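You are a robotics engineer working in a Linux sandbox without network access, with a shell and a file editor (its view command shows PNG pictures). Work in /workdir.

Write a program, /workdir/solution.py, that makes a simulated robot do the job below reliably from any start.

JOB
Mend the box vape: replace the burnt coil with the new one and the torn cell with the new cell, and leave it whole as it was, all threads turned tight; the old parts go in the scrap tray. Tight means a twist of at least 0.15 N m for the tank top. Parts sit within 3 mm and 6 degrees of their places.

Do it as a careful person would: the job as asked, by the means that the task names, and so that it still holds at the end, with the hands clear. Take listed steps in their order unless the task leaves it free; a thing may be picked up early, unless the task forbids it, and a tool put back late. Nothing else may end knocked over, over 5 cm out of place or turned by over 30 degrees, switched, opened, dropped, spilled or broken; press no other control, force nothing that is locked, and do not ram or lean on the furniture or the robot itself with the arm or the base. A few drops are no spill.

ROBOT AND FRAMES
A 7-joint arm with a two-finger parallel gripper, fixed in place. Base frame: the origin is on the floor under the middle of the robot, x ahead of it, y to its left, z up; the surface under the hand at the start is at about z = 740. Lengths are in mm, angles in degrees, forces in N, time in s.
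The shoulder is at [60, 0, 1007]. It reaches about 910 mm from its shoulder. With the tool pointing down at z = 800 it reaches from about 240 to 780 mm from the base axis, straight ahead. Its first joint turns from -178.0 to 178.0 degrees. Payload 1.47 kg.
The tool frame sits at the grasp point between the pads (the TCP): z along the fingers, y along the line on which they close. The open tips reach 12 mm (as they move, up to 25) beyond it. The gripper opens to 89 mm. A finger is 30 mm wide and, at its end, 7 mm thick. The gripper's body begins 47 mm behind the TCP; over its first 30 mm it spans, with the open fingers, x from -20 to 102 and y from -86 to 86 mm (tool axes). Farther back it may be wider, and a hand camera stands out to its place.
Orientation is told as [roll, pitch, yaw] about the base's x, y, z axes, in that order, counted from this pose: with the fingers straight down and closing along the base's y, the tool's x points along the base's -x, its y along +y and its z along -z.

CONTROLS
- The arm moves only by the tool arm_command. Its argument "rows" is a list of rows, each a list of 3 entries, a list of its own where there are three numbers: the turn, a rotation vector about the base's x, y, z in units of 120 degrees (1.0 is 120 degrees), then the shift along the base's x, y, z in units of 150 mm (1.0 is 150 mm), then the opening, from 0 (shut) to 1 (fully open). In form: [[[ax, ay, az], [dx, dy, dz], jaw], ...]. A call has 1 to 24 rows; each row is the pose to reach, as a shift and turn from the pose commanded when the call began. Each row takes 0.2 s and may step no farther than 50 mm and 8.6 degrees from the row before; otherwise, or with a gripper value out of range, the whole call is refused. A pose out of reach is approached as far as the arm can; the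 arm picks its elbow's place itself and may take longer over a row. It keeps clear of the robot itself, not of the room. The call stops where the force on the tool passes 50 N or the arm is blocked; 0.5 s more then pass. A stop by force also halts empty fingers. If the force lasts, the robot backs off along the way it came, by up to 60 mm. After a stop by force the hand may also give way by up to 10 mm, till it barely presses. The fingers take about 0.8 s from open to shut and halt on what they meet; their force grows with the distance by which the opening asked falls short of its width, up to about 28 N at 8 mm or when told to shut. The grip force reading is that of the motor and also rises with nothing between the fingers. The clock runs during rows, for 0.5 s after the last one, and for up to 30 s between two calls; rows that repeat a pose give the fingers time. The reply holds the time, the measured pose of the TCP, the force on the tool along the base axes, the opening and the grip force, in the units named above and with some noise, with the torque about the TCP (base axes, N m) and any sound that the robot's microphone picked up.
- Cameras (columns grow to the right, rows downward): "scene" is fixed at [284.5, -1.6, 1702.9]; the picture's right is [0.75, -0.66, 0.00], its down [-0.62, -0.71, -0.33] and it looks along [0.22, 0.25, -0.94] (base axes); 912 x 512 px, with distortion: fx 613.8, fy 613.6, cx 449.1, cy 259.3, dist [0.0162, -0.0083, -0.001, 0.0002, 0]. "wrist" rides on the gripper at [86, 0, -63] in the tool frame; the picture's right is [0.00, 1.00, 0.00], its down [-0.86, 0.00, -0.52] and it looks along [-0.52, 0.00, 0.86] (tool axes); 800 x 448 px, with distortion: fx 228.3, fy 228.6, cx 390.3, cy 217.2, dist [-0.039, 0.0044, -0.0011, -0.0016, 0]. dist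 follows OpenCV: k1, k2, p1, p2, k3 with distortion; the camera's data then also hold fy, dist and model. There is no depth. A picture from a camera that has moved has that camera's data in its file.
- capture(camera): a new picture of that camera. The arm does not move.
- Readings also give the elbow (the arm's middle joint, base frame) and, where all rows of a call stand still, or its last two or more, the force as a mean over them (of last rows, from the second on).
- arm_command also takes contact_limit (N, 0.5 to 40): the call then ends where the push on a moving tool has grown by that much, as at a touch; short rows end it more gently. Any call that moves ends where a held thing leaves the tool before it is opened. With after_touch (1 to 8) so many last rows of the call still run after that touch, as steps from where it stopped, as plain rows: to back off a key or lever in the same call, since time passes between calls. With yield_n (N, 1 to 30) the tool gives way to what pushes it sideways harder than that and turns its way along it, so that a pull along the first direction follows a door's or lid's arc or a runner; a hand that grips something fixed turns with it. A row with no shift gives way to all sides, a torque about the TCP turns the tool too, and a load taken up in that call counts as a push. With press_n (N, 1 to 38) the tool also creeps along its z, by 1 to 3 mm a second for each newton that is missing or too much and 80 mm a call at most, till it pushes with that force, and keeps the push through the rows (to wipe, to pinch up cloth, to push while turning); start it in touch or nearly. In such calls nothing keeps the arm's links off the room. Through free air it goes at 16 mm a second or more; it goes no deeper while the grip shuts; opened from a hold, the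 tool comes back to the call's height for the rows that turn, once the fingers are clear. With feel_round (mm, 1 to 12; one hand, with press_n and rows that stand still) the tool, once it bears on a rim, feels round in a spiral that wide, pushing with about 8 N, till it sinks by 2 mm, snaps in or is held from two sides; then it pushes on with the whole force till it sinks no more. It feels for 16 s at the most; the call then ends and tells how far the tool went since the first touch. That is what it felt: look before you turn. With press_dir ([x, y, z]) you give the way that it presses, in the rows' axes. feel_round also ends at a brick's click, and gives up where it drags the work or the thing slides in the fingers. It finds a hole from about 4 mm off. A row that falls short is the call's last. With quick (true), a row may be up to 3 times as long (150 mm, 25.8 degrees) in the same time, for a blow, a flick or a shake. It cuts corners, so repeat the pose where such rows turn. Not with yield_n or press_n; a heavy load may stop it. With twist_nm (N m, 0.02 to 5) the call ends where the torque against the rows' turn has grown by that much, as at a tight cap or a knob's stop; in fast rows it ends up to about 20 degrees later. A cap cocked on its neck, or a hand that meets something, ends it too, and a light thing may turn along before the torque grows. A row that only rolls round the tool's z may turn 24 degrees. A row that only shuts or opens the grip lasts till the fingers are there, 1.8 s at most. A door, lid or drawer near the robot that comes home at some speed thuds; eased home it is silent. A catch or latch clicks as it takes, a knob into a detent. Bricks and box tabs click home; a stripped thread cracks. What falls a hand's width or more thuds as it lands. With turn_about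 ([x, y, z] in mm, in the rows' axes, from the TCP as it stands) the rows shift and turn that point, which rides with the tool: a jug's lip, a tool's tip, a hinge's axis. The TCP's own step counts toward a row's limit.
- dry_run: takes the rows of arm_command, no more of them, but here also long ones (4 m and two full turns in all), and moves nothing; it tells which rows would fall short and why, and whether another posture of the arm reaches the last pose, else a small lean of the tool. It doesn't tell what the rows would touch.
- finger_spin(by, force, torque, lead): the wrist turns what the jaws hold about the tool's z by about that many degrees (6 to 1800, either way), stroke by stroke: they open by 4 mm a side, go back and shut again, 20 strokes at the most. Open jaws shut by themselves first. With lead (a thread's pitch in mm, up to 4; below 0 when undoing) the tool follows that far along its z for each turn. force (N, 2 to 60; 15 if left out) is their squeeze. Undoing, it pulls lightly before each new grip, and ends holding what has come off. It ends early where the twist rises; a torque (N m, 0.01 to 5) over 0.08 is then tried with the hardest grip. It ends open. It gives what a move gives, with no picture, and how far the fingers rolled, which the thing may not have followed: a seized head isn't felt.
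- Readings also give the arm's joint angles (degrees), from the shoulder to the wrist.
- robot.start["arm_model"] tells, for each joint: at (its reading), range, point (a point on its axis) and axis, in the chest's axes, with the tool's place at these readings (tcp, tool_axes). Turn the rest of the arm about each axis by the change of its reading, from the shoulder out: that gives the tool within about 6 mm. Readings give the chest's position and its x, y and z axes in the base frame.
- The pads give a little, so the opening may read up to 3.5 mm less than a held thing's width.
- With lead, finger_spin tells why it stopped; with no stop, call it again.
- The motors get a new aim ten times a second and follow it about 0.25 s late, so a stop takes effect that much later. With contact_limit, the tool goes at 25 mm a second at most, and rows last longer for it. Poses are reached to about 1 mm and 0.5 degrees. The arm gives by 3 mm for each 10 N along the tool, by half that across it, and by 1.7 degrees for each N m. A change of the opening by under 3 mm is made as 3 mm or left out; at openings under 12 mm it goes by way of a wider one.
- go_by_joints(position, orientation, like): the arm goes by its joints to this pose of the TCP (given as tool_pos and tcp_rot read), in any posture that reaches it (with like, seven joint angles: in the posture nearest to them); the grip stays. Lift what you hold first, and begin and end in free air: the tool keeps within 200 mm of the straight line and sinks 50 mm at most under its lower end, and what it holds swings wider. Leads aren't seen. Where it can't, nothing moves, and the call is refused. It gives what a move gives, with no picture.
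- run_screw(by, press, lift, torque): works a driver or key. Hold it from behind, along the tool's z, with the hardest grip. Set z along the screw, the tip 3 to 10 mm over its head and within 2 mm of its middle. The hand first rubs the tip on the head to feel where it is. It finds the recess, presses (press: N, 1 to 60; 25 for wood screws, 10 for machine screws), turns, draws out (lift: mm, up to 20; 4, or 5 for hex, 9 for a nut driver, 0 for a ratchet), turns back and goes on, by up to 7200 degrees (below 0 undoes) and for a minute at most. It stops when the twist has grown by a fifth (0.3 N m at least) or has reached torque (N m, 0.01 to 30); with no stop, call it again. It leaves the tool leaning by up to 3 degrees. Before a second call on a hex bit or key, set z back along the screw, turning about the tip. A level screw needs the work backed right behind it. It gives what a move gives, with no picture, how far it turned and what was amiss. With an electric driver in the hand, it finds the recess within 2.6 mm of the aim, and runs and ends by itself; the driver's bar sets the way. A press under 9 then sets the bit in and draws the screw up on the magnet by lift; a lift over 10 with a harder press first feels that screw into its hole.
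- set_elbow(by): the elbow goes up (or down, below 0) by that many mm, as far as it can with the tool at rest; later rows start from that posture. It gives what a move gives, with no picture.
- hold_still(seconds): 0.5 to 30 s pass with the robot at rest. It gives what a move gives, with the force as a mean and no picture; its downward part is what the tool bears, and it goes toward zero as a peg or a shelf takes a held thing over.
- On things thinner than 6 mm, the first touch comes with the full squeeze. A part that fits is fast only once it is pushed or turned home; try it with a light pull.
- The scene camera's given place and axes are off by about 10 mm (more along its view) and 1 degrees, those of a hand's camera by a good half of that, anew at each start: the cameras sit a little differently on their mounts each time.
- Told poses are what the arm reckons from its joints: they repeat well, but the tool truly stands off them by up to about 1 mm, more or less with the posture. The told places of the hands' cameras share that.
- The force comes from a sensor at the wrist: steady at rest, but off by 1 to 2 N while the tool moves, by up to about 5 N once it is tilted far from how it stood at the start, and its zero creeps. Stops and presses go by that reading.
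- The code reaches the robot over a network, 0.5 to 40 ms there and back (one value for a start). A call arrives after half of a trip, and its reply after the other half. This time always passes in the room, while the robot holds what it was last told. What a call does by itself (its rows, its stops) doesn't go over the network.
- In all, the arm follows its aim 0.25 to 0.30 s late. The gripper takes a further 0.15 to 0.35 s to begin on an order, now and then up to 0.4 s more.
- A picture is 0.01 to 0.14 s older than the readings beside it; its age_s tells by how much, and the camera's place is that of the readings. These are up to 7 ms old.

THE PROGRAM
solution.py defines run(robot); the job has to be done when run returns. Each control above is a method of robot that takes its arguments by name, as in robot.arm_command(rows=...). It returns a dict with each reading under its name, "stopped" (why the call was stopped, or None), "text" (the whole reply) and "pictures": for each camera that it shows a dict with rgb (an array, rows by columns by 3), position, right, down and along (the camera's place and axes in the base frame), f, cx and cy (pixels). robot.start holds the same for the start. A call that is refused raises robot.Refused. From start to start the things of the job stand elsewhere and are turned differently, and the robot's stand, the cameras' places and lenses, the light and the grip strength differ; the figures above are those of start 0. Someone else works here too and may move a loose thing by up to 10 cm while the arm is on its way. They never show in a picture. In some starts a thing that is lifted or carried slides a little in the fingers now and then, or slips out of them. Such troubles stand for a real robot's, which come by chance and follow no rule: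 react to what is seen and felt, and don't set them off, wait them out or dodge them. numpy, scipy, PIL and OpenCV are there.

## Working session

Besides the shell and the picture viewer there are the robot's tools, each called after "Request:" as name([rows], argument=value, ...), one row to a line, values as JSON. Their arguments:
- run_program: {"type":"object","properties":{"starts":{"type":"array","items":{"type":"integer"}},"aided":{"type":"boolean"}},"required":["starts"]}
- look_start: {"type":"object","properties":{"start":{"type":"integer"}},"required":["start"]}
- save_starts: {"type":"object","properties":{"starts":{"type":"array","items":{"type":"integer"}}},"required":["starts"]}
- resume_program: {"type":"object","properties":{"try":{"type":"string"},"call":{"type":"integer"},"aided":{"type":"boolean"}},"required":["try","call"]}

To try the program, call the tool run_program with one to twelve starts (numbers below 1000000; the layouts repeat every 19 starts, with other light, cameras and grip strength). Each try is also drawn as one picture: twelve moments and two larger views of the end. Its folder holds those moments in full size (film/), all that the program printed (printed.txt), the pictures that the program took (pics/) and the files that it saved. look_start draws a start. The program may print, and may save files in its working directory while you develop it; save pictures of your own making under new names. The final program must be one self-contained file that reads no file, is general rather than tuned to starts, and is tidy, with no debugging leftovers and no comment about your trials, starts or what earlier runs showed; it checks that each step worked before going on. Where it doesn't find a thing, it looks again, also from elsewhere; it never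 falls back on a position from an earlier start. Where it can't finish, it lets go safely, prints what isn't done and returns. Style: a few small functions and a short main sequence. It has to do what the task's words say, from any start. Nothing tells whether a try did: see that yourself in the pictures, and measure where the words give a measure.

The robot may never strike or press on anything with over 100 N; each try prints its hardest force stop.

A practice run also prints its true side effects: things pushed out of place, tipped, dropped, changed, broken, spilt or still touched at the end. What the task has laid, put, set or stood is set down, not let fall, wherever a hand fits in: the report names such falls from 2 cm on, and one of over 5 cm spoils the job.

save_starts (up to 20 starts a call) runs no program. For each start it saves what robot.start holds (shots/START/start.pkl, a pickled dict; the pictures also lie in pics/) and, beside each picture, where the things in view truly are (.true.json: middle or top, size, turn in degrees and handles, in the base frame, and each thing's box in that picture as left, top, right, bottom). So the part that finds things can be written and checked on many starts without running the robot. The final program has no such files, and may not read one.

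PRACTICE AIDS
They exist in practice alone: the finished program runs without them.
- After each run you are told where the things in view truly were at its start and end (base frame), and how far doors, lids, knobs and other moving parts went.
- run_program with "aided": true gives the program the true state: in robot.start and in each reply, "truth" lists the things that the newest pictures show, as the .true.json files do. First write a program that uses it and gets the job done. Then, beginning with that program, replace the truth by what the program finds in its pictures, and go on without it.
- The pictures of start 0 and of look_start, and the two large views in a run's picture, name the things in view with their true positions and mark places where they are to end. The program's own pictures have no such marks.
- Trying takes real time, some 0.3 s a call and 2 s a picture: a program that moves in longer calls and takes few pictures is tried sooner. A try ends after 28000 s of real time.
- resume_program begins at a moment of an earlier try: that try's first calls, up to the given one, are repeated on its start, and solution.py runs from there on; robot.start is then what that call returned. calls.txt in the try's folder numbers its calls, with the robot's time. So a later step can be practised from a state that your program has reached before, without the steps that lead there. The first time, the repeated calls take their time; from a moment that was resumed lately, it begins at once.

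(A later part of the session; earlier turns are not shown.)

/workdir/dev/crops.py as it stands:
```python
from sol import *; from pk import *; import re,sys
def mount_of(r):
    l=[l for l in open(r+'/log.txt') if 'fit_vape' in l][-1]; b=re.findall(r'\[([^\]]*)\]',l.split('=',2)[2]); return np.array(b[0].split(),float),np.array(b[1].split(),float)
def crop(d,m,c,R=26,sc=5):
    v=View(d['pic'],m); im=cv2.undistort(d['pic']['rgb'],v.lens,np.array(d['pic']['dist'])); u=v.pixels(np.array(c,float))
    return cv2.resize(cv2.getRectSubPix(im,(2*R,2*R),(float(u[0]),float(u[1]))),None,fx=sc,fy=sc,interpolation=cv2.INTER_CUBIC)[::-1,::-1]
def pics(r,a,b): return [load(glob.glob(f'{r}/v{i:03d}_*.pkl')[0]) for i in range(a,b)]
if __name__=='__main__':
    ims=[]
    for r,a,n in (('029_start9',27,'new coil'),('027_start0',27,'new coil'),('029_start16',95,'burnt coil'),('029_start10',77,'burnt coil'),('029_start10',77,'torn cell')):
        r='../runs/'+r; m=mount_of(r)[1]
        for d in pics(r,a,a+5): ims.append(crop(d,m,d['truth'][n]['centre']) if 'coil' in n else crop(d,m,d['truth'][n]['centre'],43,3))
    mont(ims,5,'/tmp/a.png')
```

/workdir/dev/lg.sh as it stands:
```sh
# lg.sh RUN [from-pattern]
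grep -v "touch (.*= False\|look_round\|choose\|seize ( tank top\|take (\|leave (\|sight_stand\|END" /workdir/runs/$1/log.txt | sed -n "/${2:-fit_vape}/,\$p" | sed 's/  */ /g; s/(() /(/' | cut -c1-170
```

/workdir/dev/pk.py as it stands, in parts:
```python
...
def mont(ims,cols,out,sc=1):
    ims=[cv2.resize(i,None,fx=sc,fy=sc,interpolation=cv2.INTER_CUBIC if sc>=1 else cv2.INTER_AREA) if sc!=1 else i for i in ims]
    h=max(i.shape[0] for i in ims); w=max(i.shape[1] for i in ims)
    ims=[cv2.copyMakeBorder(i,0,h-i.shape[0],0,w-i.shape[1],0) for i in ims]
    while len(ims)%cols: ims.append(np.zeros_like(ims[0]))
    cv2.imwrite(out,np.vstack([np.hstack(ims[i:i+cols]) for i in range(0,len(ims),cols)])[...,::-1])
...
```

Request:
run_program(starts=[0,1,2,3,4,5,6,7,8,9,10,11], aided=true)

```text
start 0: the program ran to its end; ended at 1069 s after 603 calls; force stops 0; side effects: none; picture: runs/038_start0/film.png
truly, at the start (base frame, mm): new coil middle [487.0, 297.0, 752.0], turned 45.0 degrees; tank glass middle [570.0, 193.0, 845.0], turned -90.0 degrees; new cell middle [602.0, 354.0, 772.0], turned 128.0 degrees; tank top middle [570.0, 193.0, 853.0], turned -90.0 degrees; drip tip middle [570.0, 193.0, 878.0], turned -90.0 degrees; cell cap middle [570.0, 157.0, 831.0], turned -90.0 degrees; scrap top [560.0, -15.0, 744.0], turned -90.0 degrees; box vape middle [570.0, 175.0, 790.0], turned -90.0 degrees; spares holder middle [540.0, 345.0, 753.0], turned -90.0 degrees
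truly, at the end (base frame, mm): tank glass middle [570.0, 193.0, 845.0], turned 36.0 degrees; tank top middle [570.0, 193.0, 853.0], turned 98.0 degrees; drip tip middle [570.0, 193.0, 878.0], turned 98.0 degrees; cell cap middle [570.0, 157.0, 831.0], turned -84.0 degrees; burnt coil middle [560.0, 8.0, 756.0], turned -86.0 degrees; torn cell middle [576.0, -24.0, 776.0], turned -61.0 degrees; scrap top [561.0, -15.0, 744.0], turned -90.0 degrees; scrap tray middle [561.0, -15.0, 750.0], turned -90.0 degrees; box vape middle [570.0, 175.0, 790.0], turned -90.0 degrees; thumb nut middle [550.0, -190.0, 747.0], turned -90.0 degrees; thumb nut middle [610.0, -190.0, 747.0], turned -90.0 degrees; thumb nut middle [490.0, -190.0, 747.0], turned -90.0 degrees; thumb nut middle [670.0, -190.0, 747.0], turned -90.0 degrees; bearing bar middle [535.0, -260.0, 747.0], turned -90.0 degrees; vape leaflet middle [805.0, 236.0, 873.0], turned -92.0 degrees; mill hopper middle [670.0, -295.0, 761.0], turned -90.0 degrees
The vape is mended and the old parts are in the scrap tray.

start 1: the program ran to its end; ended at 1241 s after 704 calls; force stops 0; side effects: none; picture: runs/038_start1/film.png
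truly, at the start (base frame, mm): new coil middle [610.0, 147.0, 752.0], turned 69.0 degrees; tank glass middle [670.0, 93.0, 845.0], turned -90.0 degrees; new cell middle [724.0, 302.0, 772.0], turned -52.0 degrees; tank top middle [670.0, 93.0, 853.0], turned -90.0 degrees; drip tip middle [670.0, 93.0, 878.0], turned -90.0 degrees; cell cap middle [670.0, 57.0, 831.0], turned -90.0 degrees; scrap top [660.0, -115.0, 744.0], turned -90.0 degrees; thumb nut middle [590.0, -290.0, 747.0], turned -90.0 degrees; thumb nut middle [650.0, -290.0, 747.0], turned -90.0 degrees; bearing bar middle [635.0, -360.0, 747.0], turned -90.0 degrees; bearing bar middle [635.0, -415.0, 747.0], turned -90.0 degrees; side frame middle [635.0, -475.0, 775.0], turned -90.0 degrees
truly, at the end (base frame, mm): tank glass middle [670.0, 92.0, 845.0], turned 119.0 degrees; tank top middle [670.0, 92.0, 853.0], turned 71.0 degrees; drip tip middle [670.0, 92.0, 878.0], turned 71.0 degrees; cell cap middle [670.0, 56.0, 831.0], turned -90.0 degrees; burnt coil middle [665.0, -89.0, 751.0], turned -129.0 degrees; torn cell middle [647.0, -122.0, 776.0], turned -93.0 degrees; scrap top [661.0, -116.0, 744.0], turned -90.0 degrees; scrap tray middle [661.0, -116.0, 750.0], turned -90.0 degrees; box vape middle [670.0, 74.0, 790.0], turned -90.0 degrees; thumb nut middle [650.0, -290.0, 747.0], turned -90.0 degrees; thumb nut middle [590.0, -290.0, 747.0], turned -90.0 degrees; thumb nut middle [710.0, -290.0, 747.0], turned -90.0 degrees; thumb nut middle [770.0, -290.0, 747.0], turned -90.0 degrees; bearing bar middle [635.0, -360.0, 747.0], turned -90.0 degrees; vape leaflet middle [889.0, 84.0, 873.0], turned -100.0 degrees; bearing bar middle [635.0, -415.0, 747.0], turned -90.0 degrees
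The vape is mended and the old parts are in the scrap tray.

start 2: the program ran to its end; ended at 555 s after 299 calls; force stops 0; side effects: none; picture: runs/038_start2/film.png
truly, at the start (base frame, mm): new coil middle [617.0, 287.0, 752.0], turned -41.0 degrees; tank glass middle [570.0, 193.0, 845.0], turned -90.0 degrees; new cell middle [701.0, 387.0, 772.0], turned 18.0 degrees; tank top middle [570.0, 193.0, 853.0], turned -90.0 degrees; drip tip middle [570.0, 193.0, 878.0], turned -90.0 degrees; cell cap middle [570.0, 157.0, 831.0], turned -90.0 degrees; scrap top [560.0, -15.0, 744.0], turned -90.0 degrees; thumb nut middle [490.0, -190.0, 747.0], turned -90.0 degrees; bearing bar middle [535.0, -260.0, 747.0], turned -90.0 degrees; thumb nut middle [550.0, -190.0, 747.0], turned -90.0 degrees; side frame middle [535.0, -375.0, 775.0], turned -90.0 degrees; bearing bar middle [535.0, -315.0, 747.0], turned -90.0 degrees; thumb nut middle [610.0, -190.0, 747.0], turned -90.0 degrees; side frame middle [535.0, -435.0, 775.0], turned -90.0 degrees; mill hopper middle [670.0, -295.0, 761.0], turned -90.0 degrees; scrap tray middle [560.0, -15.0, 750.0], turned -90.0 degrees
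truly, at the end (base frame, mm): new coil middle [628.0, 190.0, 747.0], turned 7.0 degrees; tank glass middle [472.0, 108.0, 755.0], turned -107.0 degrees; new cell middle [701.0, 387.0, 772.0], turned 18.0 degrees; tank top middle [472.0, 187.0, 760.0], turned 23.0 degrees; drip tip middle [472.0, 187.0, 785.0], turned 23.0 degrees; cell cap middle [570.0, 157.0, 831.0], turned -90.0 degrees; burnt coil middle [567.0, -5.0, 756.0], turned -1.0 degrees; scrap top [560.0, -15.0, 744.0], turned -90.0 degrees; box vape middle [570.0, 175.0, 790.0], turned -90.0 degrees; vape leaflet middle [795.0, 112.0, 873.0], turned -89.0 degrees; spares holder middle [540.0, 345.0, 753.0], turned -90.0 degrees; scrap tray middle [560.0, -15.0, 750.0], turned -90.0 degrees; thumb nut middle [670.0, -190.0, 747.0], turned -90.0 degrees; thumb nut middle [610.0, -190.0, 747.0], turned -90.0 degrees; thumb nut middle [550.0, -190.0, 747.0], turned -90.0 degrees; thumb nut middle [490.0, -190.0, 747.0], turned -90.0 degrees
Stopped: the new coil could not be brought to its place. Not done: fit the new coil; fit the glass; fit the tank top; turn it tight; pull off the cell cap; scrap the torn cell; fit the new cell; fit the cell cap; press it home; check that the burnt coil is in the tray; check that the torn cell is in the tray

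start 3: the program ran to its end; ended at 1374 s after 759 calls; force stops 0; side effects: none; picture: runs/038_start3/film.png
truly, at the start (base frame, mm): new coil middle [516.0, -172.0, 752.0], turned -50.0 degrees; tank glass middle [620.0, -157.0, 845.0], turned -90.0 degrees; new cell middle [701.0, 76.0, 772.0], turned 161.0 degrees; tank top middle [620.0, -157.0, 853.0], turned -90.0 degrees; drip tip middle [620.0, -157.0, 878.0], turned -90.0 degrees; cell cap middle [620.0, -193.0, 831.0], turned -90.0 degrees; scrap top [610.0, -365.0, 744.0], turned -90.0 degrees; box vape middle [620.0, -175.0, 790.0], turned -90.0 degrees; spares holder middle [590.0, -5.0, 753.0], turned -90.0 degrees
truly, at the end (base frame, mm): tank glass middle [620.0, -158.0, 845.0], turned -83.0 degrees; tank top middle [620.0, -158.0, 853.0], turned 114.0 degrees; drip tip middle [620.0, -158.0, 878.0], turned 114.0 degrees; cell cap middle [620.0, -194.0, 831.0], turned -32.0 degrees; burnt coil middle [615.0, -346.0, 756.0], turned -170.0 degrees; torn cell middle [581.0, -331.0, 776.0], turned -94.0 degrees; scrap top [610.0, -365.0, 744.0], turned -90.0 degrees; scrap tray middle [610.0, -365.0, 750.0], turned -90.0 degrees; box vape middle [620.0, -176.0, 790.0], turned -90.0 degrees; vape leaflet middle [775.0, -274.0, 873.0], turned -90.0 degrees; thumb nut middle [600.0, -540.0, 747.0], turned -90.0 degrees; thumb nut middle [540.0, -540.0, 747.0], turned -90.0 degrees; thumb nut middle [660.0, -540.0, 747.0], turned -90.0 degrees; thumb nut middle [720.0, -540.0, 747.0], turned -90.0 degrees; spares holder middle [590.0, -5.0, 753.0], turned -90.0 degrees; bearing bar middle [585.0, -610.0, 747.0], turned -90.0 degrees
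The vape is mended and the old parts are in the scrap tray.

start 4: the program ran to its end; ended at 1141 s after 633 calls; force stops 0; side effects: none; picture: runs/038_start4/film.png
truly, at the start (base frame, mm): new coil middle [519.0, 346.0, 752.0], turned 59.0 degrees; tank glass middle [620.0, 143.0, 845.0], turned -90.0 degrees; new cell middle [507.0, 274.0, 772.0], turned -113.0 degrees; tank top middle [620.0, 143.0, 853.0], turned -90.0 degrees; drip tip middle [620.0, 143.0, 878.0], turned -90.0 degrees; cell cap middle [620.0, 107.0, 831.0], turned -90.0 degrees; scrap top [610.0, -65.0, 744.0], turned -90.0 degrees; box vape middle [620.0, 125.0, 790.0], turned -90.0 degrees; scrap tray middle [610.0, -65.0, 750.0], turned -90.0 degrees; thumb nut middle [540.0, -240.0, 747.0], turned -90.0 degrees
truly, at the end (base frame, mm): tank glass middle [620.0, 143.0, 845.0], turned -97.0 degrees; tank top middle [620.0, 143.0, 853.0], turned 117.0 degrees; drip tip middle [620.0, 143.0, 878.0], turned 117.0 degrees; cell cap middle [620.0, 107.0, 831.0], turned 172.0 degrees; burnt coil middle [588.0, -39.0, 756.0], turned -23.0 degrees; torn cell middle [620.0, -71.0, 776.0], turned -6.0 degrees; scrap top [610.0, -65.0, 744.0], turned -90.0 degrees; scrap tray middle [610.0, -65.0, 750.0], turned -90.0 degrees; box vape middle [620.0, 125.0, 790.0], turned -90.0 degrees; thumb nut middle [600.0, -240.0, 747.0], turned -90.0 degrees; vape leaflet middle [832.0, 61.0, 873.0], turned -107.0 degrees; thumb nut middle [660.0, -240.0, 747.0], turned -90.0 degrees; thumb nut middle [540.0, -240.0, 747.0], turned -90.0 degrees; thumb nut middle [720.0, -240.0, 747.0], turned -90.0 degrees; bearing bar middle [585.0, -310.0, 747.0], turned -90.0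 degrees; mill hopper middle [720.0, -345.0, 761.0], turned -90.0 degrees
The vape is mended and the old parts are in the scrap tray.

start 5: the program ran to its end; ended at 1437 s after 796 calls; force stops 0; side effects: none; picture: runs/038_start5/film.png
truly, at the start (base frame, mm): new coil middle [467.0, 354.0, 752.0], turned -69.0 degrees; tank glass middle [620.0, 193.0, 845.0], turned -90.0 degrees; new cell middle [701.0, 294.0, 772.0], turned 166.0 degrees; tank top middle [620.0, 193.0, 853.0], turned -90.0 degrees; drip tip middle [620.0, 193.0, 878.0], turned -90.0 degrees; cell cap middle [620.0, 157.0, 831.0], turned -90.0 degrees; scrap top [610.0, -15.0, 744.0], turned -90.0 degrees; box vape middle [620.0, 175.0, 790.0], turned -90.0 degrees; spares holder middle [590.0, 345.0, 753.0], turned -90.0 degrees
truly, at the end (base frame, mm): tank glass middle [620.0, 193.0, 845.0], turned -114.0 degrees; tank top middle [620.0, 193.0, 853.0], turned -163.0 degrees; drip tip middle [620.0, 193.0, 878.0], turned -163.0 degrees; cell cap middle [620.0, 157.0, 831.0], turned -163.0 degrees; burnt coil middle [615.0, 27.0, 756.0], turned -97.0 degrees; torn cell middle [583.0, 26.0, 776.0], turned -85.0 degrees; scrap top [610.0, -15.0, 744.0], turned -90.0 degrees; scrap tray middle [610.0, -15.0, 750.0], turned -90.0 degrees; box vape middle [620.0, 175.0, 790.0], turned -90.0 degrees; thumb nut middle [540.0, -190.0, 747.0], turned -90.0 degrees; thumb nut middle [600.0, -190.0, 747.0], turned -90.0 degrees; thumb nut middle [660.0, -190.0, 747.0], turned -90.0 degrees; thumb nut middle [720.0, -190.0, 747.0], turned -90.0 degrees; vape leaflet middle [876.0, 182.0, 873.0], turned -88.0 degrees; spares holder middle [590.0, 345.0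, 753.0], turned -90.0 degrees; bearing bar middle [585.0, -260.0, 747.0], turned -90.0 degrees
The vape is mended and the old parts are in the scrap tray.

start 6: the program ran to its end; ended at 565 s after 321 calls; force stops 0; side effects: none; picture: runs/038_start6/film.png
truly, at the start (base frame, mm): new coil middle [455.0, 169.0, 752.0], turned -2.0 degrees; tank glass middle [570.0, 93.0, 845.0], turned -90.0 degrees; new cell middle [523.0, -12.0, 772.0], turned 88.0 degrees; tank top middle [570.0, 93.0, 853.0], turned -90.0 degrees; drip tip middle [570.0, 93.0, 878.0], turned -90.0 degrees; cell cap middle [570.0, 57.0, 831.0], turned -90.0 degrees; scrap top [560.0, -115.0, 744.0], turned -90.0 degrees; spares holder middle [540.0, 245.0, 753.0], turned -90.0 degrees; box vape middle [570.0, 75.0, 790.0], turned -90.0 degrees
truly, at the end (base frame, mm): new coil middle [576.0, 229.0, 747.0], turned 117.0 degrees; tank glass middle [452.0, 7.0, 755.0], turned -59.0 degrees; new cell middle [523.0, -12.0, 772.0], turned 88.0 degrees; tank top middle [469.0, 86.0, 760.0], turned 21.0 degrees; drip tip middle [469.0, 86.0, 785.0], turned 21.0 degrees; cell cap middle [570.0, 57.0, 831.0], turned -90.0 degrees; burnt coil middle [564.0, -105.0, 756.0], turned -90.0 degrees; scrap top [560.0, -115.0, 744.0], turned -90.0 degrees; spares holder middle [538.0, 244.0, 753.0], turned -91.0 degrees; box vape middle [570.0, 75.0, 790.0], turned -90.0 degrees; vape leaflet middle [753.0, 155.0, 873.0], turned -84.0 degrees; scrap tray middle [560.0, -115.0, 750.0], turned -90.0 degrees
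Stopped: the new coil could not be brought to its place. Not done: fit the new coil; fit the glass; fit the tank top; turn it tight; pull off the cell cap; scrap the torn cell; fit the new cell; fit the cell cap; press it home; check that the burnt coil is in the tray; check that the torn cell is in the tray

start 7: the program ran to its end; ended at 795 s after 427 calls; force stops 0; side effects: none; picture: runs/038_start7/film.png
truly, at the start (base frame, mm): new coil middle [394.0, 144.0, 752.0], turned 48.0 degrees; tank glass middle [570.0, 93.0, 845.0], turned -90.0 degrees; new cell middle [507.0, -82.0, 772.0], turned -104.0 degrees; tank top middle [570.0, 93.0, 853.0], turned -90.0 degrees; drip tip middle [570.0, 93.0, 878.0], turned -90.0 degrees; cell cap middle [570.0, 57.0, 831.0], turned -90.0 degrees; scrap top [488.0, 99.0, 744.0], turned -87.0 degrees; spares holder middle [540.0, 245.0, 753.0], turned -90.0 degrees; box vape middle [570.0, 75.0, 790.0], turned -90.0 degrees; scrap tray middle [488.0, 99.0, 750.0], turned -87.0 degrees
truly, at the end (base frame, mm): new coil middle [451.0, 124.0, 757.0], turned -48.0 degrees; tank glass middle [640.0, -22.0, 755.0], turned -81.0 degrees; tank top middle [656.0, 74.0, 760.0], turned -124.0 degrees; drip tip middle [656.0, 74.0, 785.0], turned -124.0 degrees; cell cap middle [570.0, 57.0, 831.0], turned -90.0 degrees; burnt coil middle [521.0, 56.0, 756.0], turned 169.0 degrees; scrap top [488.0, 99.0, 744.0], turned -87.0 degrees; mill hopper middle [655.0, -402.0, 761.0], turned -85.0 degrees; thumb nut middle [610.0, -290.0, 747.0], turned -90.0 degrees; thumb nut middle [550.0, -290.0, 747.0], turned -90.0 degrees; bearing bar middle [535.0, -360.0, 747.0], turned -90.0 degrees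; bearing bar middle [535.0, -415.0, 747.0], turned -90.0 degrees; catch pan middle [660.0, -525.0, 754.0], turned -90.0 degrees; side frame middle [535.0, -475.0, 775.0], turned -90.0 degrees; thumb nut middle [490.0, -290.0, 747.0], turned -90.0 degrees; side frame middle [535.0, -535.0, 775.0], turned -90.0 degrees
Stopped: the new coil could not be brought to its place. Not done: fit the new coil; fit the glass; fit the tank top; turn it tight; pull off the cell cap; scrap the torn cell; fit the new cell; fit the cell cap; press it home; check that the burnt coil is in the tray; check that the torn cell is in the tray

start 8: the program ran to its end; ended at 443 s after 252 calls; force stops 0; side effects: none; picture: runs/038_start8/film.png
truly, at the start (base frame, mm): new coil middle [384.0, 596.0, 752.0], turned -77.0 degrees; tank glass middle [479.0, 469.0, 845.0], turned -45.0 degrees; new cell middle [482.0, 371.0, 772.0], turned 48.0 degrees; tank top middle [479.0, 469.0, 853.0], turned -45.0 degrees; drip tip middle [479.0, 469.0, 878.0], turned -45.0 degrees; cell cap middle [504.0, 443.0, 831.0], turned -45.0 degrees; scrap top [619.0, 315.0, 744.0], turned -45.0 degrees; spares holder middle [350.0, 555.0, 753.0], turned -45.0 degrees
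truly, at the end (base frame, mm): new coil middle [384.0, 596.0, 752.0], turned -77.0 degrees; tank glass middle [424.0, 404.0, 755.0], turned -56.0 degrees; new cell middle [482.0, 371.0, 772.0], turned 48.0 degrees; tank top middle [389.0, 439.0, 760.0], turned 68.0 degrees; drip tip middle [389.0, 439.0, 785.0], turned 68.0 degrees; cell cap middle [504.0, 444.0, 831.0], turned -45.0 degrees; burnt coil middle [478.0, 469.0, 837.0], turned -45.0 degrees; scrap top [619.0, 315.0, 744.0], turned -45.0 degrees; box vape middle [491.0, 456.0, 790.0], turned -45.0 degrees; spares holder middle [350.0, 555.0, 753.0], turned -45.0 degrees; vape leaflet middle [621.0, 677.0, 873.0], turned -61.0 degrees; scrap tray middle [619.0, 315.0, 750.0], turned -45.0 degrees
Stopped: the tank glass could not be brought to its place. Not done: lift off the glass; scrap the burnt coil; fit the new coil; fit the glass; fit the tank top; turn it tight; pull off the cell cap; scrap the torn cell; fit the new cell; fit the cell cap; press it home; check that the burnt coil is in the tray; check that the torn cell is in the tray

start 9: the program ran to its end; ended at 778 s after 432 calls; force stops 0; side effects: none; picture: runs/038_start9/film.png
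truly, at the start (base frame, mm): new coil middle [433.0, 336.0, 746.0], turned -100.0 degrees; tank glass middle [620.0, 293.0, 845.0], turned -90.0 degrees; new cell middle [643.0, 353.0, 772.0], turned 132.0 degrees; tank top middle [620.0, 293.0, 853.0], turned -90.0 degrees; drip tip middle [620.0, 293.0, 878.0], turned -90.0 degrees; cell cap middle [620.0, 257.0, 831.0], turned -90.0 degrees; scrap top [610.0, 85.0, 744.0], turned -90.0 degrees; spares holder middle [471.0, 325.0, 753.0], turned -100.0 degrees; box vape middle [620.0, 275.0, 790.0], turned -90.0 degrees
truly, at the end (base frame, mm): new coil middle [620.0, 293.0, 837.0], turned 12.0 degrees; tank glass middle [413.0, 441.0, 755.0], turned -103.0 degrees; new cell middle [643.0, 353.0, 772.0], turned 132.0 degrees; tank top middle [526.0, 217.0, 760.0], turned 18.0 degrees; drip tip middle [526.0, 217.0, 785.0], turned 18.0 degrees; cell cap middle [620.0, 257.0, 831.0], turned -90.0 degrees; burnt coil middle [606.0, 105.0, 756.0], turned -50.0 degrees; scrap top [610.0, 85.0, 744.0], turned -90.0 degrees; box vape middle [620.0, 275.0, 790.0], turned -90.0 degrees; spares holder middle [471.0, 325.0, 753.0], turned -100.0 degrees; scrap tray middle [610.0, 85.0, 750.0], turned -90.0 degrees; vape leaflet middle [847.0, 237.0, 873.0], turned -83.0 degrees; thumb nut middle [540.0, -90.0, 747.0], turned -90.0 degrees; thumb nut middle [600.0, -90.0, 747.0], turned -90.0 degrees; thumb nut middle [660.0, -90.0, 747.0], turned -90.0 degrees; thumb nut middle [720.0, -90.0, 747.0], turned -90.0 degrees
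Stopped: the tank glass could not be brought to its place. Not done: fit the glass; fit the tank top; turn it tight; pull off the cell cap; scrap the torn cell; fit the new cell; fit the cell cap; press it home; check that the burnt coil is in the tray; check that the torn cell is in the tray

start 10: the program ran to its end; ended at 760 s after 421 calls; force stops 0; side effects: none; picture: runs/038_start10/film.png
truly, at the start (base frame, mm): new coil middle [657.0, 270.0, 752.0], turned -120.0 degrees; tank glass middle [670.0, 193.0, 845.0], turned -90.0 degrees; new cell middle [562.0, 289.0, 777.0], turned -103.0 degrees; tank top middle [670.0, 193.0, 853.0], turned -90.0 degrees; drip tip middle [670.0, 193.0, 878.0], turned -90.0 degrees; cell cap middle [670.0, 157.0, 831.0], turned -90.0 degrees; scrap top [660.0, -15.0, 744.0], turned -90.0 degrees; thumb nut middle [590.0, -190.0, 747.0], turned -90.0 degrees; thumb nut middle [650.0, -190.0, 747.0], turned -90.0 degrees; bearing bar middle [635.0, -260.0, 747.0], turned -90.0 degrees; scrap tray middle [660.0, -15.0, 750.0], turned -90.0 degrees
truly, at the end (base frame, mm): new coil middle [670.0, 193.0, 837.0], turned -163.0 degrees; tank glass middle [510.0, 189.0, 755.0], turned 50.0 degrees; new cell middle [562.0, 289.0, 777.0], turned -103.0 degrees; tank top middle [551.0, 115.0, 760.0], turned -118.0 degrees; drip tip middle [551.0, 115.0, 785.0], turned -118.0 degrees; cell cap middle [670.0, 157.0, 831.0], turned -90.0 degrees; burnt coil middle [653.0, -6.0, 756.0], turned -80.0 degrees; scrap top [660.0, -15.0, 744.0], turned -90.0 degrees; box vape middle [670.0, 175.0, 790.0], turned -90.0 degrees; spares holder middle [578.0, 291.0, 753.0], turned -63.0 degrees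; vape leaflet middle [923.0, 109.0, 873.0], turned -108.0 degrees; scrap tray middle [660.0, -15.0, 750.0], turned -90.0 degrees
Stopped: the tank glass could not be brought to its place. Not done: fit the glass; fit the tank top; turn it tight; pull off the cell cap; scrap the torn cell; fit the new cell; fit the cell cap; press it home; check that the burnt coil is in the tray; check that the torn cell is in the tray

start 11: the program ran to its end; ended at 743 s after 416 calls; force stops 0; side effects: none; picture: runs/038_start11/film.png
truly, at the start (base frame, mm): new coil middle [496.0, 170.0, 752.0], turned -166.0 degrees; tank glass middle [620.0, 343.0, 845.0], turned -90.0 degrees; new cell middle [565.0, 388.0, 772.0], turned 0.0 degrees; tank top middle [620.0, 343.0, 853.0], turned -90.0 degrees; drip tip middle [620.0, 343.0, 878.0], turned -90.0 degrees; cell cap middle [620.0, 307.0, 831.0], turned -90.0 degrees; scrap top [610.0, 135.0, 744.0], turned -90.0 degrees; thumb nut middle [540.0, -40.0, 747.0], turned -90.0 degrees; thumb nut middle [600.0, -40.0, 747.0], turned -90.0 degrees; bearing bar middle [585.0, -110.0, 747.0], turned -90.0 degrees; scrap tray middle [610.0, 135.0, 750.0], turned -90.0 degrees; bearing bar middle [585.0, -165.0, 747.0], turned -90.0 degrees; thumb nut middle [660.0, -40.0, 747.0], turned -90.0 degrees; side frame middle [585.0, -225.0, 775.0], turned -90.0 degrees
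truly, at the end (base frame, mm): new coil middle [621.0, 343.0, 837.0], turned -178.0 degrees; tank glass middle [437.0, 413.0, 755.0], turned 80.0 degrees; new cell middle [565.0, 388.0, 772.0], turned 0.0 degrees; tank top middle [514.0, 314.0, 760.0], turned 3.0 degrees; drip tip middle [514.0, 314.0, 785.0], turned 3.0 degrees; cell cap middle [620.0, 306.0, 831.0], turned -90.0 degrees; burnt coil middle [610.0, 137.0, 756.0], turned -86.0 degrees; scrap top [610.0, 135.0, 744.0], turned -90.0 degrees; box vape middle [620.0, 324.0, 790.0], turned -90.0 degrees; spares holder middle [590.0, 495.0, 753.0], turned -90.0 degrees; vape leaflet middle [875.0, 287.0, 873.0], turned -106.0 degrees; scrap tray middle [610.0, 135.0, 750.0], turned -90.0 degrees
Stopped: the tank glass could not be brought to its place. Not done: fit the glass; fit the tank top; turn it tight; pull off the cell cap; scrap the torn cell; fit the new cell; fit the cell cap; press it home; check that the burnt coil is in the tray; check that the torn cell is in the tray
```

```bash
cd /workdir/dev; grep -c DROP ../runs/038_*/log.txt | tr '\n' ' '; echo; for s in 8 10; do echo == $s; sh lg.sh 038_start$s "DROP ('tank glass" | grep -v "MOVED\|spot_for\|>> put" | cut -c1-150 | head -42; done
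```

```text
../runs/038_start0/log.txt:3 ../runs/038_start1/log.txt:3 ../runs/038_start10/log.txt:2 ../runs/038_start11/log.txt:2 ../runs/038_start2/log.txt:0 ../runs/038_start3/log.txt:3 ../runs/038_start4/log.txt:3 ../runs/038_start5/log.txt:3 ../runs/038_start6/log.txt:1 ../runs/038_start7/log.txt:1 ../runs/038_start8/log.txt:1 ../runs/038_start9/log.txt:1 
== 8
#81 t=132.9 v17 DROP ('tank glass', 'put') [438. 407. 846. -0. 0. 138.]
#94 t=151.3 v22 search (tank glass [188]) = ([420.2 451.3 755. 177.9 0. ] 0.30) err [-3.8 47.3 0. ] tilt 90
#94 t=151.3 v22 refine (tank glass [420.2 451.3 755. 177.9 0. ]) = ([421.3 456.2 758.4 201.4 -15.1] 0.32) err [-2.7 52.2 3.4] tilt 90
#94 t=151.3 v22 search (tank glass [2092]) = ([411.7 419.7 755. 310.4 0. ] 0.28) err [-12.3 15.7 0. ] tilt 90
#104 t=167.6 v27 search (tank glass [87]) = ([423.1 463.2 755. 24.2 0. ] 0.37) err [-0.9 59.2 0. ] tilt 90
#104 t=167.6 v27 refine (tank glass [423.1 463.2 755. 24.2 0. ]) = ([420.8 459.9 757.6 18.7 -11.2] 0.45) err [-3.2 55.9 2.6] tilt 90
#105 t=171.2 v27 grasp_for ( tank glass [420.8 459.9 757.6 18.7 -11.2]) = [414.5 457.8 769.7 0. -19. 378.7] 
#109 t=184.4 v28 refine (tank glass [420.8 459.9 757.6 18.7 -11.2]) = ([416.8 460.3 757.6 -1.5 -11.2] 0.02) err [-7.2 56.3 2.6] tilt 90
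#109 t=184.4 v28 pick ( tank glass) = False 
#121 t=201.0 v33 search (tank glass [200]) = ([415.9 479.9 755. 5.5 0. ] 0.33) err [-8.1 75.9 0. ] tilt 90
#121 t=201.0 v33 refine (tank glass [415.9 479.9 755. 5.5 0. ]) = ([416.2 479.6 756.2 5.6 4.7] 0.35) err [-7.8 75.6 1.2] tilt 90
#122 t=204.7 v33 grasp_for ( tank glass [416.2 479.6 756.2 5.6 4.7]) = [411.5 479.1 769.1 0. -14.3 365.6] 
#126 t=217.9 v34 refine (tank glass [416.2 479.6 756.2 5.6 4.7]) = ([412. 484.8 756.2 51.7 4.7] 0.26) err [-12. 80.8 1.2] tilt 90
#126 t=217.9 v34 pick ( tank glass) = False 
#138 t=234.6 v39 search (tank glass [241]) = ([419.3 506.4 755. 330.1 0. ] 0.40) err [ -4.7 102.4 0. ] tilt 90
#138 t=234.6 v39 refine (tank glass [419.3 506.4 755. 330.1 0. ]) = ([419.3 506.2 755.5 330.7 -2. ] 0.40) err [ -4.7 102.2 0.5] tilt 90
#139 t=238.2 v39 grasp_for ( tank glass [419.3 506.2 755.5 330.7 -2. ]) = [409.7 511.5 770.4 0. 30. 150.7] 
#142 t=244.8 v40 refine (tank glass [419.3 506.2 755.5 330.7 -2. ]) = ([423.8 508.2 755.5 328.5 -2. ] 0.47) err [ -0.2 104.2 0.5] tilt 90
#145 t=251.8 v40 seize ( tank glass [419.3 506.2 755.5 330.7 -2. ]) = False w 44.4 
#146 t=253.3 v40 pick ( tank glass) = False 
#158 t=271.0 v45 search (tank glass [321]) = ([419.1 507.4 755. 325.9 0. ] 0.37) err [ -4.9 103.4 0. ] tilt 90
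#158 t=271.0 v45 refine (tank glass [419.1 507.4 755. 325.9 0. ]) = ([419.2 507.2 755.5 328.3 -2. ] 0.37) err [ -4.8 103.2 0.5] tilt 90
#159 t=274.7 v45 grasp_for ( tank glass [419.2 507.2 755.5 328.3 -2. ]) = [413.5 510.7 769.7 0. -19. 328.3] 
#162 t=280.4 v46 refine (tank glass [419.2 507.2 755.5 328.3 -2. ]) = ([413.4 509.4 755.5 397. -2. ] 0.19) err [-10.6 105.4 0.5] tilt 90
#162 t=280.4 v46 pick ( tank glass) = False 
#174 t=297.4 v51 search (tank glass [317]) = ([419.8 508.3 755. 323.5 0. ] 0.40) err [ -4.2 104.3 0. ] tilt 90
#175 t=300.9 v51 grasp_for ( tank glass [419.8 508.3 755. 323.5 0. ]) = [408.8 516.4 769.2 0. -15. 323.5] 
#179 t=312.4 v52 refine (tank glass [419.8 508.3 755. 323.5 0. ]) = ([418.6 508.2 755. 372.5 0. ] 0.16) err [ -5.4 104.2 0. ] tilt 90
#179 t=312.4 v52 refine (tank glass [419.8 508.3 755. 503.5 0. ]) = ([416.3 512.5 755. 502.6 0. ] 0.12) err [ -7.7 108.5 0. ] tilt 90
#179 t=312.4 v52 pick ( tank glass) = False 
#191 t=329.4 v57 search (tank glass [320]) = ([419. 507.6 755. 332.6 0. ] 0.34) err [ -5. 103.6 0. ] tilt 90
#191 t=329.4 v57 refine (tank glass [419. 507.6 755. 332.6 0. ]) = ([417.3 502. 755.8 337.8 -3. ] 0.36) err [-6.7 98. 0.8] tilt 90
#192 t=332.7 v57 grasp_for ( tank glass [417.3 502. 755.8 337.8 -3. ]) = [399.8 509. 770.4 0. 30. 157.8] 
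#195 t=339.4 v58 refine (tank glass [417.3 502. 755.8 337.8 -3. ]) = ([422.9 507. 755.8 325. -3. ] 0.50) err [ -1.1 103. 0.8] tilt 90
#198 t=346.6 v58 seize ( tank glass [417.3 502. 755.8 337.8 -3. ]) = False w 44.1 
#199 t=348.3 v58 pick ( tank glass) = False 
#211 t=366.2 v63 search (tank glass [321]) = ([417.2 503.9 755. 331.1 0. ] 0.39) err [-6.8 99.9 0. ] tilt 90
#211 t=366.2 v63 refine (tank glass [417.2 503.9 755. 331.1 0. ]) = ([417.6 504.5 755.2 328.8 0.9] 0.40) err [ -6.4 100.5 0.2] tilt 90
#212 t=369.8 v63 grasp_for ( tank glass [417.6 504.5 755.2 328.8 0.9]) = [419.6 503.3 769.6 0. -18.1 328.8] 
#215 t=375.5 v64 refine (tank glass [417.6 504.5 755.2 328.8 0.9]) = ([415.4 508.1 755.2 396.7 0.9] 0.17) err [ -8.6 104.1 0.2] tilt 90
#215 t=375.5 v64 pick ( tank glass) = False 
#227 t=392.6 v69 search (tank glass [331]) = ([419.2 506.9 755. 331.2 0. ] 0.39) err [ -4.8 102.9 0. ] tilt 90
== 10
#222 t=394.3 v56 DROP ('tank glass', 'seat') [582. 198. 846. 0. 0. 72.]
#234 t=411.7 v60 >> swing_to ( [471.3 167. 0. ] 320.00)
#238 t=418.7 v61 search (tank glass [172]) = ([593.4 171.8 755. 332. 0. ] 0.36) err [0.4 4.8 0. ] tilt 180
#238 t=418.7 v61 refine (tank glass [593.4 171.8 755. 332. 0. ]) = ([593.4 171.9 758.1 335.1 -13.6] 0.40) err [0.4 4.9 3.1] tilt 180
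#239 t=422.4 v61 grasp_for ( tank glass [593.4 171.9 758.1 335.1 -13.6]) = [587.3 174.7 769.7 0. -19. 335.1] 
#242 t=427.9 v62 refine (tank glass [593.4 171.9 758.1 335.1 -13.6]) = ([590.6 169.2 758.1 333.6 -13.6] 0.37) err [-2.4 2.2 3.1] tilt 180
#244 t=434.0 v62 held off tank glass [-2.7 -0.3 17.6]
#244 t=434.0 v62 seize ( tank glass [593.4 171.9 758.1 335.1 -13.6]) = True w 30.0 [-2. -0. 14.]
#244 t=434.0 v62 pick ( tank glass) = True 
#244 t=434.0 v62 >> seat ( tank glass)
#248 t=446.9 v62 touch ( 758.13) = True [500.9 192.1 769.4] +11.3
#252 t=455.6 v62 >> swing_to ( [462.9 189.1 0. ] 40.00)
#265 t=476.0 v67 search (tank glass [67]) = ([518.7 199.9 755. 326.9 0. ] 0.26) err [ 8.7 10.9 0. ] tilt 90
#265 t=476.0 v67 refine (tank glass [518.7 199.9 755. 326.9 0. ]) = ([515.3 203.7 760.4 347.8 -60.9] 0.28) err [ 5.3 14.7 5.4] tilt 90
#265 t=476.0 v67 search (tank glass [2270]) = ([693.3 115.3 755. 270.1 0. ] 0.26) err [183.3 -73.7 0. ] tilt 90
#275 t=493.3 v72 search (tank glass [178]) = ([688.4 77.3 755. 269.4 0. ] 0.26) err [ 178.4 -111.7 0. ] tilt 90
#275 t=493.3 v72 refine (tank glass [688.4 77.3 755. 269.4 0. ]) = ([688.1 77.3 755.2 268.4 -0.7] 0.26) err [ 178.1 -111.7 0.2] tilt 90
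#275 t=493.3 v72 search (tank glass [2562]) = ([612.7 309.1 759. 117.2 0. ] 0.25) err [102.7 120.1 4. ] tilt 90
#285 t=511.1 v77 search (tank glass [399]) = ([618.8 306.4 755. 229.8 0. ] 0.24) err [108.8 117.4 0. ] tilt 90
#285 t=511.1 v77 refine (tank glass [618.8 306.4 755. 229.8 0. ]) = ([624.8 297.3 758.8 208.2 17.3] 0.31) err [114.8 108.3 3.8] tilt 90
#285 t=511.1 v77 search (tank glass [1529]) = ([690.7 260.1 755. 252.5 0. ] 0.34) err [180.7 71.1 0. ] tilt 90
#295 t=527.0 v82 search (tank glass [49]) = ([673.1 405.3 755. 215. 0. ] 0.16) err [163.1 216.3 0. ] tilt 90
#295 t=527.0 v82 search (tank glass [1060]) = ([546.1 355.7 755. 299.2 0. ] 0.33) err [ 36.1 166.7 0. ] tilt 90
#305 t=542.3 v87 search (tank glass [276]) = ([540.7 351.8 755. 306.7 0. ] 0.33) err [ 30.7 162.8 0. ] tilt 90
#305 t=542.3 v87 refine (tank glass [540.7 351.8 755. 306.7 0. ]) = ([543.6 355.7 755.4 298.7 1.4] 0.34) err [ 33.6 166.7 0.4] tilt 90
#306 t=545.8 v87 grasp_for ( tank glass [543.6 355.7 755.4 298.7 1.4]) = [548. 347.8 769.6 0. -17.6 118.7] 
#310 t=557.3 v88 refine (tank glass [543.6 355.7 755.4 298.7 1.4]) = ([545.2 353.2 755.4 310.6 1.4] 0.27) err [ 35.2 164.2 0.4] tilt 90
#310 t=557.3 v88 pick ( tank glass) = False 
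#322 t=574.7 v93 search (tank glass [281]) = ([544.5 356.4 755. 296.1 0. ] 0.33) err [ 34.5 167.4 0. ] tilt 90
#322 t=574.7 v93 refine (tank glass [544.5 356.4 755. 296.1 0. ]) = ([545.8 358.9 756.7 296. 7.1] 0.35) err [ 35.8 169.9 1.7] tilt 90
#323 t=578.4 v93 grasp_for ( tank glass [545.8 358.9 756.7 296. 7.1]) = [540.3 370.1 768.7 0. -11.9 296. ] 
#326 t=584.3 v94 refine (tank glass [545.8 358.9 756.7 296. 7.1]) = ([553.4 348.8 756.7 298.8 7.1] 0.02) err [ 43.4 159.8 1.7] tilt 90
#326 t=584.3 v94 pick ( tank glass) = False 
#338 t=601.8 v99 search (tank glass [280]) = ([543.5 355.1 755. 300.5 0. ] 0.33) err [ 33.5 166.1 0. ] tilt 90
#338 t=601.8 v99 refine (tank glass [543.5 355.1 755. 300.5 0. ]) = ([543.4 357.5 757.2 292.8 9.2] 0.35) err [ 33.4 168.5 2.2] tilt 90
#339 t=605.4 v99 grasp_for ( tank glass [543.4 357.5 757.2 292.8 9.2]) = [538.1 370.1 769.2 0. 15. 112.8] 
#342 t=610.9 v100 refine (tank glass [543.4 357.5 757.2 292.8 9.2]) = ([541.9 354.5 757.2 292.7 9.2] 0.28) err [ 31.9 165.5 2.2] tilt 90
#345 t=618.5 v100 seize ( tank glass [543.4 357.5 757.2 292.8 9.2]) = False w 43.7 
#346 t=620.3 v100 pick ( tank glass) = False 
#358 t=637.3 v105 search (tank glass [272]) = ([542.3 352.4 755. 305. 0. ] 0.33) err [ 32.3 163.4 0. ] tilt 90
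#358 t=637.3 v105 refine (tank glass [542.3 352.4 755. 305. 0. ]) = ([543.2 355.3 755.5 299.9 2. ] 0.34) err [ 33.2 166.3 0.5] tilt 90
#359 t=640.9 v105 grasp_for ( tank glass [543.2 355.3 755.5 299.9 2. ]) = [539.5 361.8 766.2 0. 0. 299.9] 
```

```bash
cd /workdir/dev; for s in 9 11; do echo == $s; sh lg.sh 038_start$s "DROP ('tank glass" | grep -v "spot_for\|>> put" | cut -c1-150 | head -9; done; cat > c1.py <<'EOF'
from crops import *
ims=[]
for spec in sys.argv[2:]:
    r,a,*c=spec.split(':'); r='../runs/'+r; a=int(a); m=mount_of(r)[1]
    for d in pics(r,a,a+5): ims.append(crop(d,m,[float(x) for x in c] if len(c)==3 else d['truth'][c[0]]['centre'],int(sys.argv[1]),max(1,150//int(sys.argv[1]))))
mont(ims,5,'/tmp/a.png')
EOF
python c1.py 36 "038_start8:17:tank glass" "038_start10:56:tank glass" "038_start10:62:tank glass" 038_start8:40:419:507:755 038_start10:82:541:352:755
```

```text
== 9
#225 t=396.6 v56 DROP ('tank glass', 'seat') [594. 321. 895. 0. 0. 194.]
#226 t=397.7 v56 heard: thud, thud
#238 t=417.5 v61 search (tank glass [145]) = ([539.9 335.3 755. 35.8 0. ] 0.40) err [-2.1 2.3 0. ] tilt 90
#239 t=421.3 v61 grasp_for ( tank glass [539.9 335.3 755. 35.8 0. ]) = [539.9 335.3 766.2 0. 0. 305.8] 
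#242 t=427.4 v62 refine (tank glass [539.9 335.3 755. 35.8 0. ]) = ([535.5 344.4 755. 26.1 0. ] 0.31) err [-6.5 11.4 0. ] tilt 90
#242 t=427.4 v62 refine (tank glass [539.9 335.3 755. 215.8 0. ]) = ([539.5 336.5 755. 206.1 0. ] 0.34) err [-2.5 3.5 0. ] tilt 90
#244 t=432.9 v62 held off tank glass [-2.7 -0.2 11.3]
#244 t=432.9 v62 seize ( tank glass [539.9 335.3 755. 35.8 0. ]) = True w 30.0 [ 0.4 -0. 11.3]
#244 t=432.9 v62 pick ( tank glass) = True 
== 11
#245 t=421.2 v62 DROP ('tank glass', 'seat') [525. 382. 847. -0. -0. 275.]
#258 t=440.4 v67 search (tank glass [72]) = ([533.1 410.6 755. 0.6 0. ] 0.31) err [96.1 -2.4 0. ] tilt 90
#258 t=440.4 v67 refine (tank glass [533.1 410.6 755. 0.6 0. ]) = ([534.4 409.8 758.5 -17.3 15.7] 0.35) err [97.4 -3.2 3.5] tilt 90
#259 t=444.3 v67 grasp_for ( tank glass [534.4 409.8 758.5 -17.3 15.7]) = [521.3 413.9 769.2 0. 15. 162.7] 
#262 t=450.6 v68 refine (tank glass [534.4 409.8 758.5 -17.3 15.7]) = ([531.7 406.7 758.5 2.5 15.7] 0.31) err [94.7 -6.3 3.5] tilt 90
#265 t=458.1 v68 seize ( tank glass [534.4 409.8 758.5 -17.3 15.7]) = False w 44.2 
#266 t=459.8 v68 pick ( tank glass) = False 
#278 t=477.9 v73 search (tank glass [105]) = ([537.9 413.9 755. 2.8 0. ] 0.29) err [100.9 0.9 0. ] tilt 90
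#278 t=477.9 v73 refine (tank glass [537.9 413.9 755. 2.8 0. ]) = ([536.1 408.8 757. -11.6 8.2] 0.34) err [99.1 -4.2 2. ] tilt 90
```

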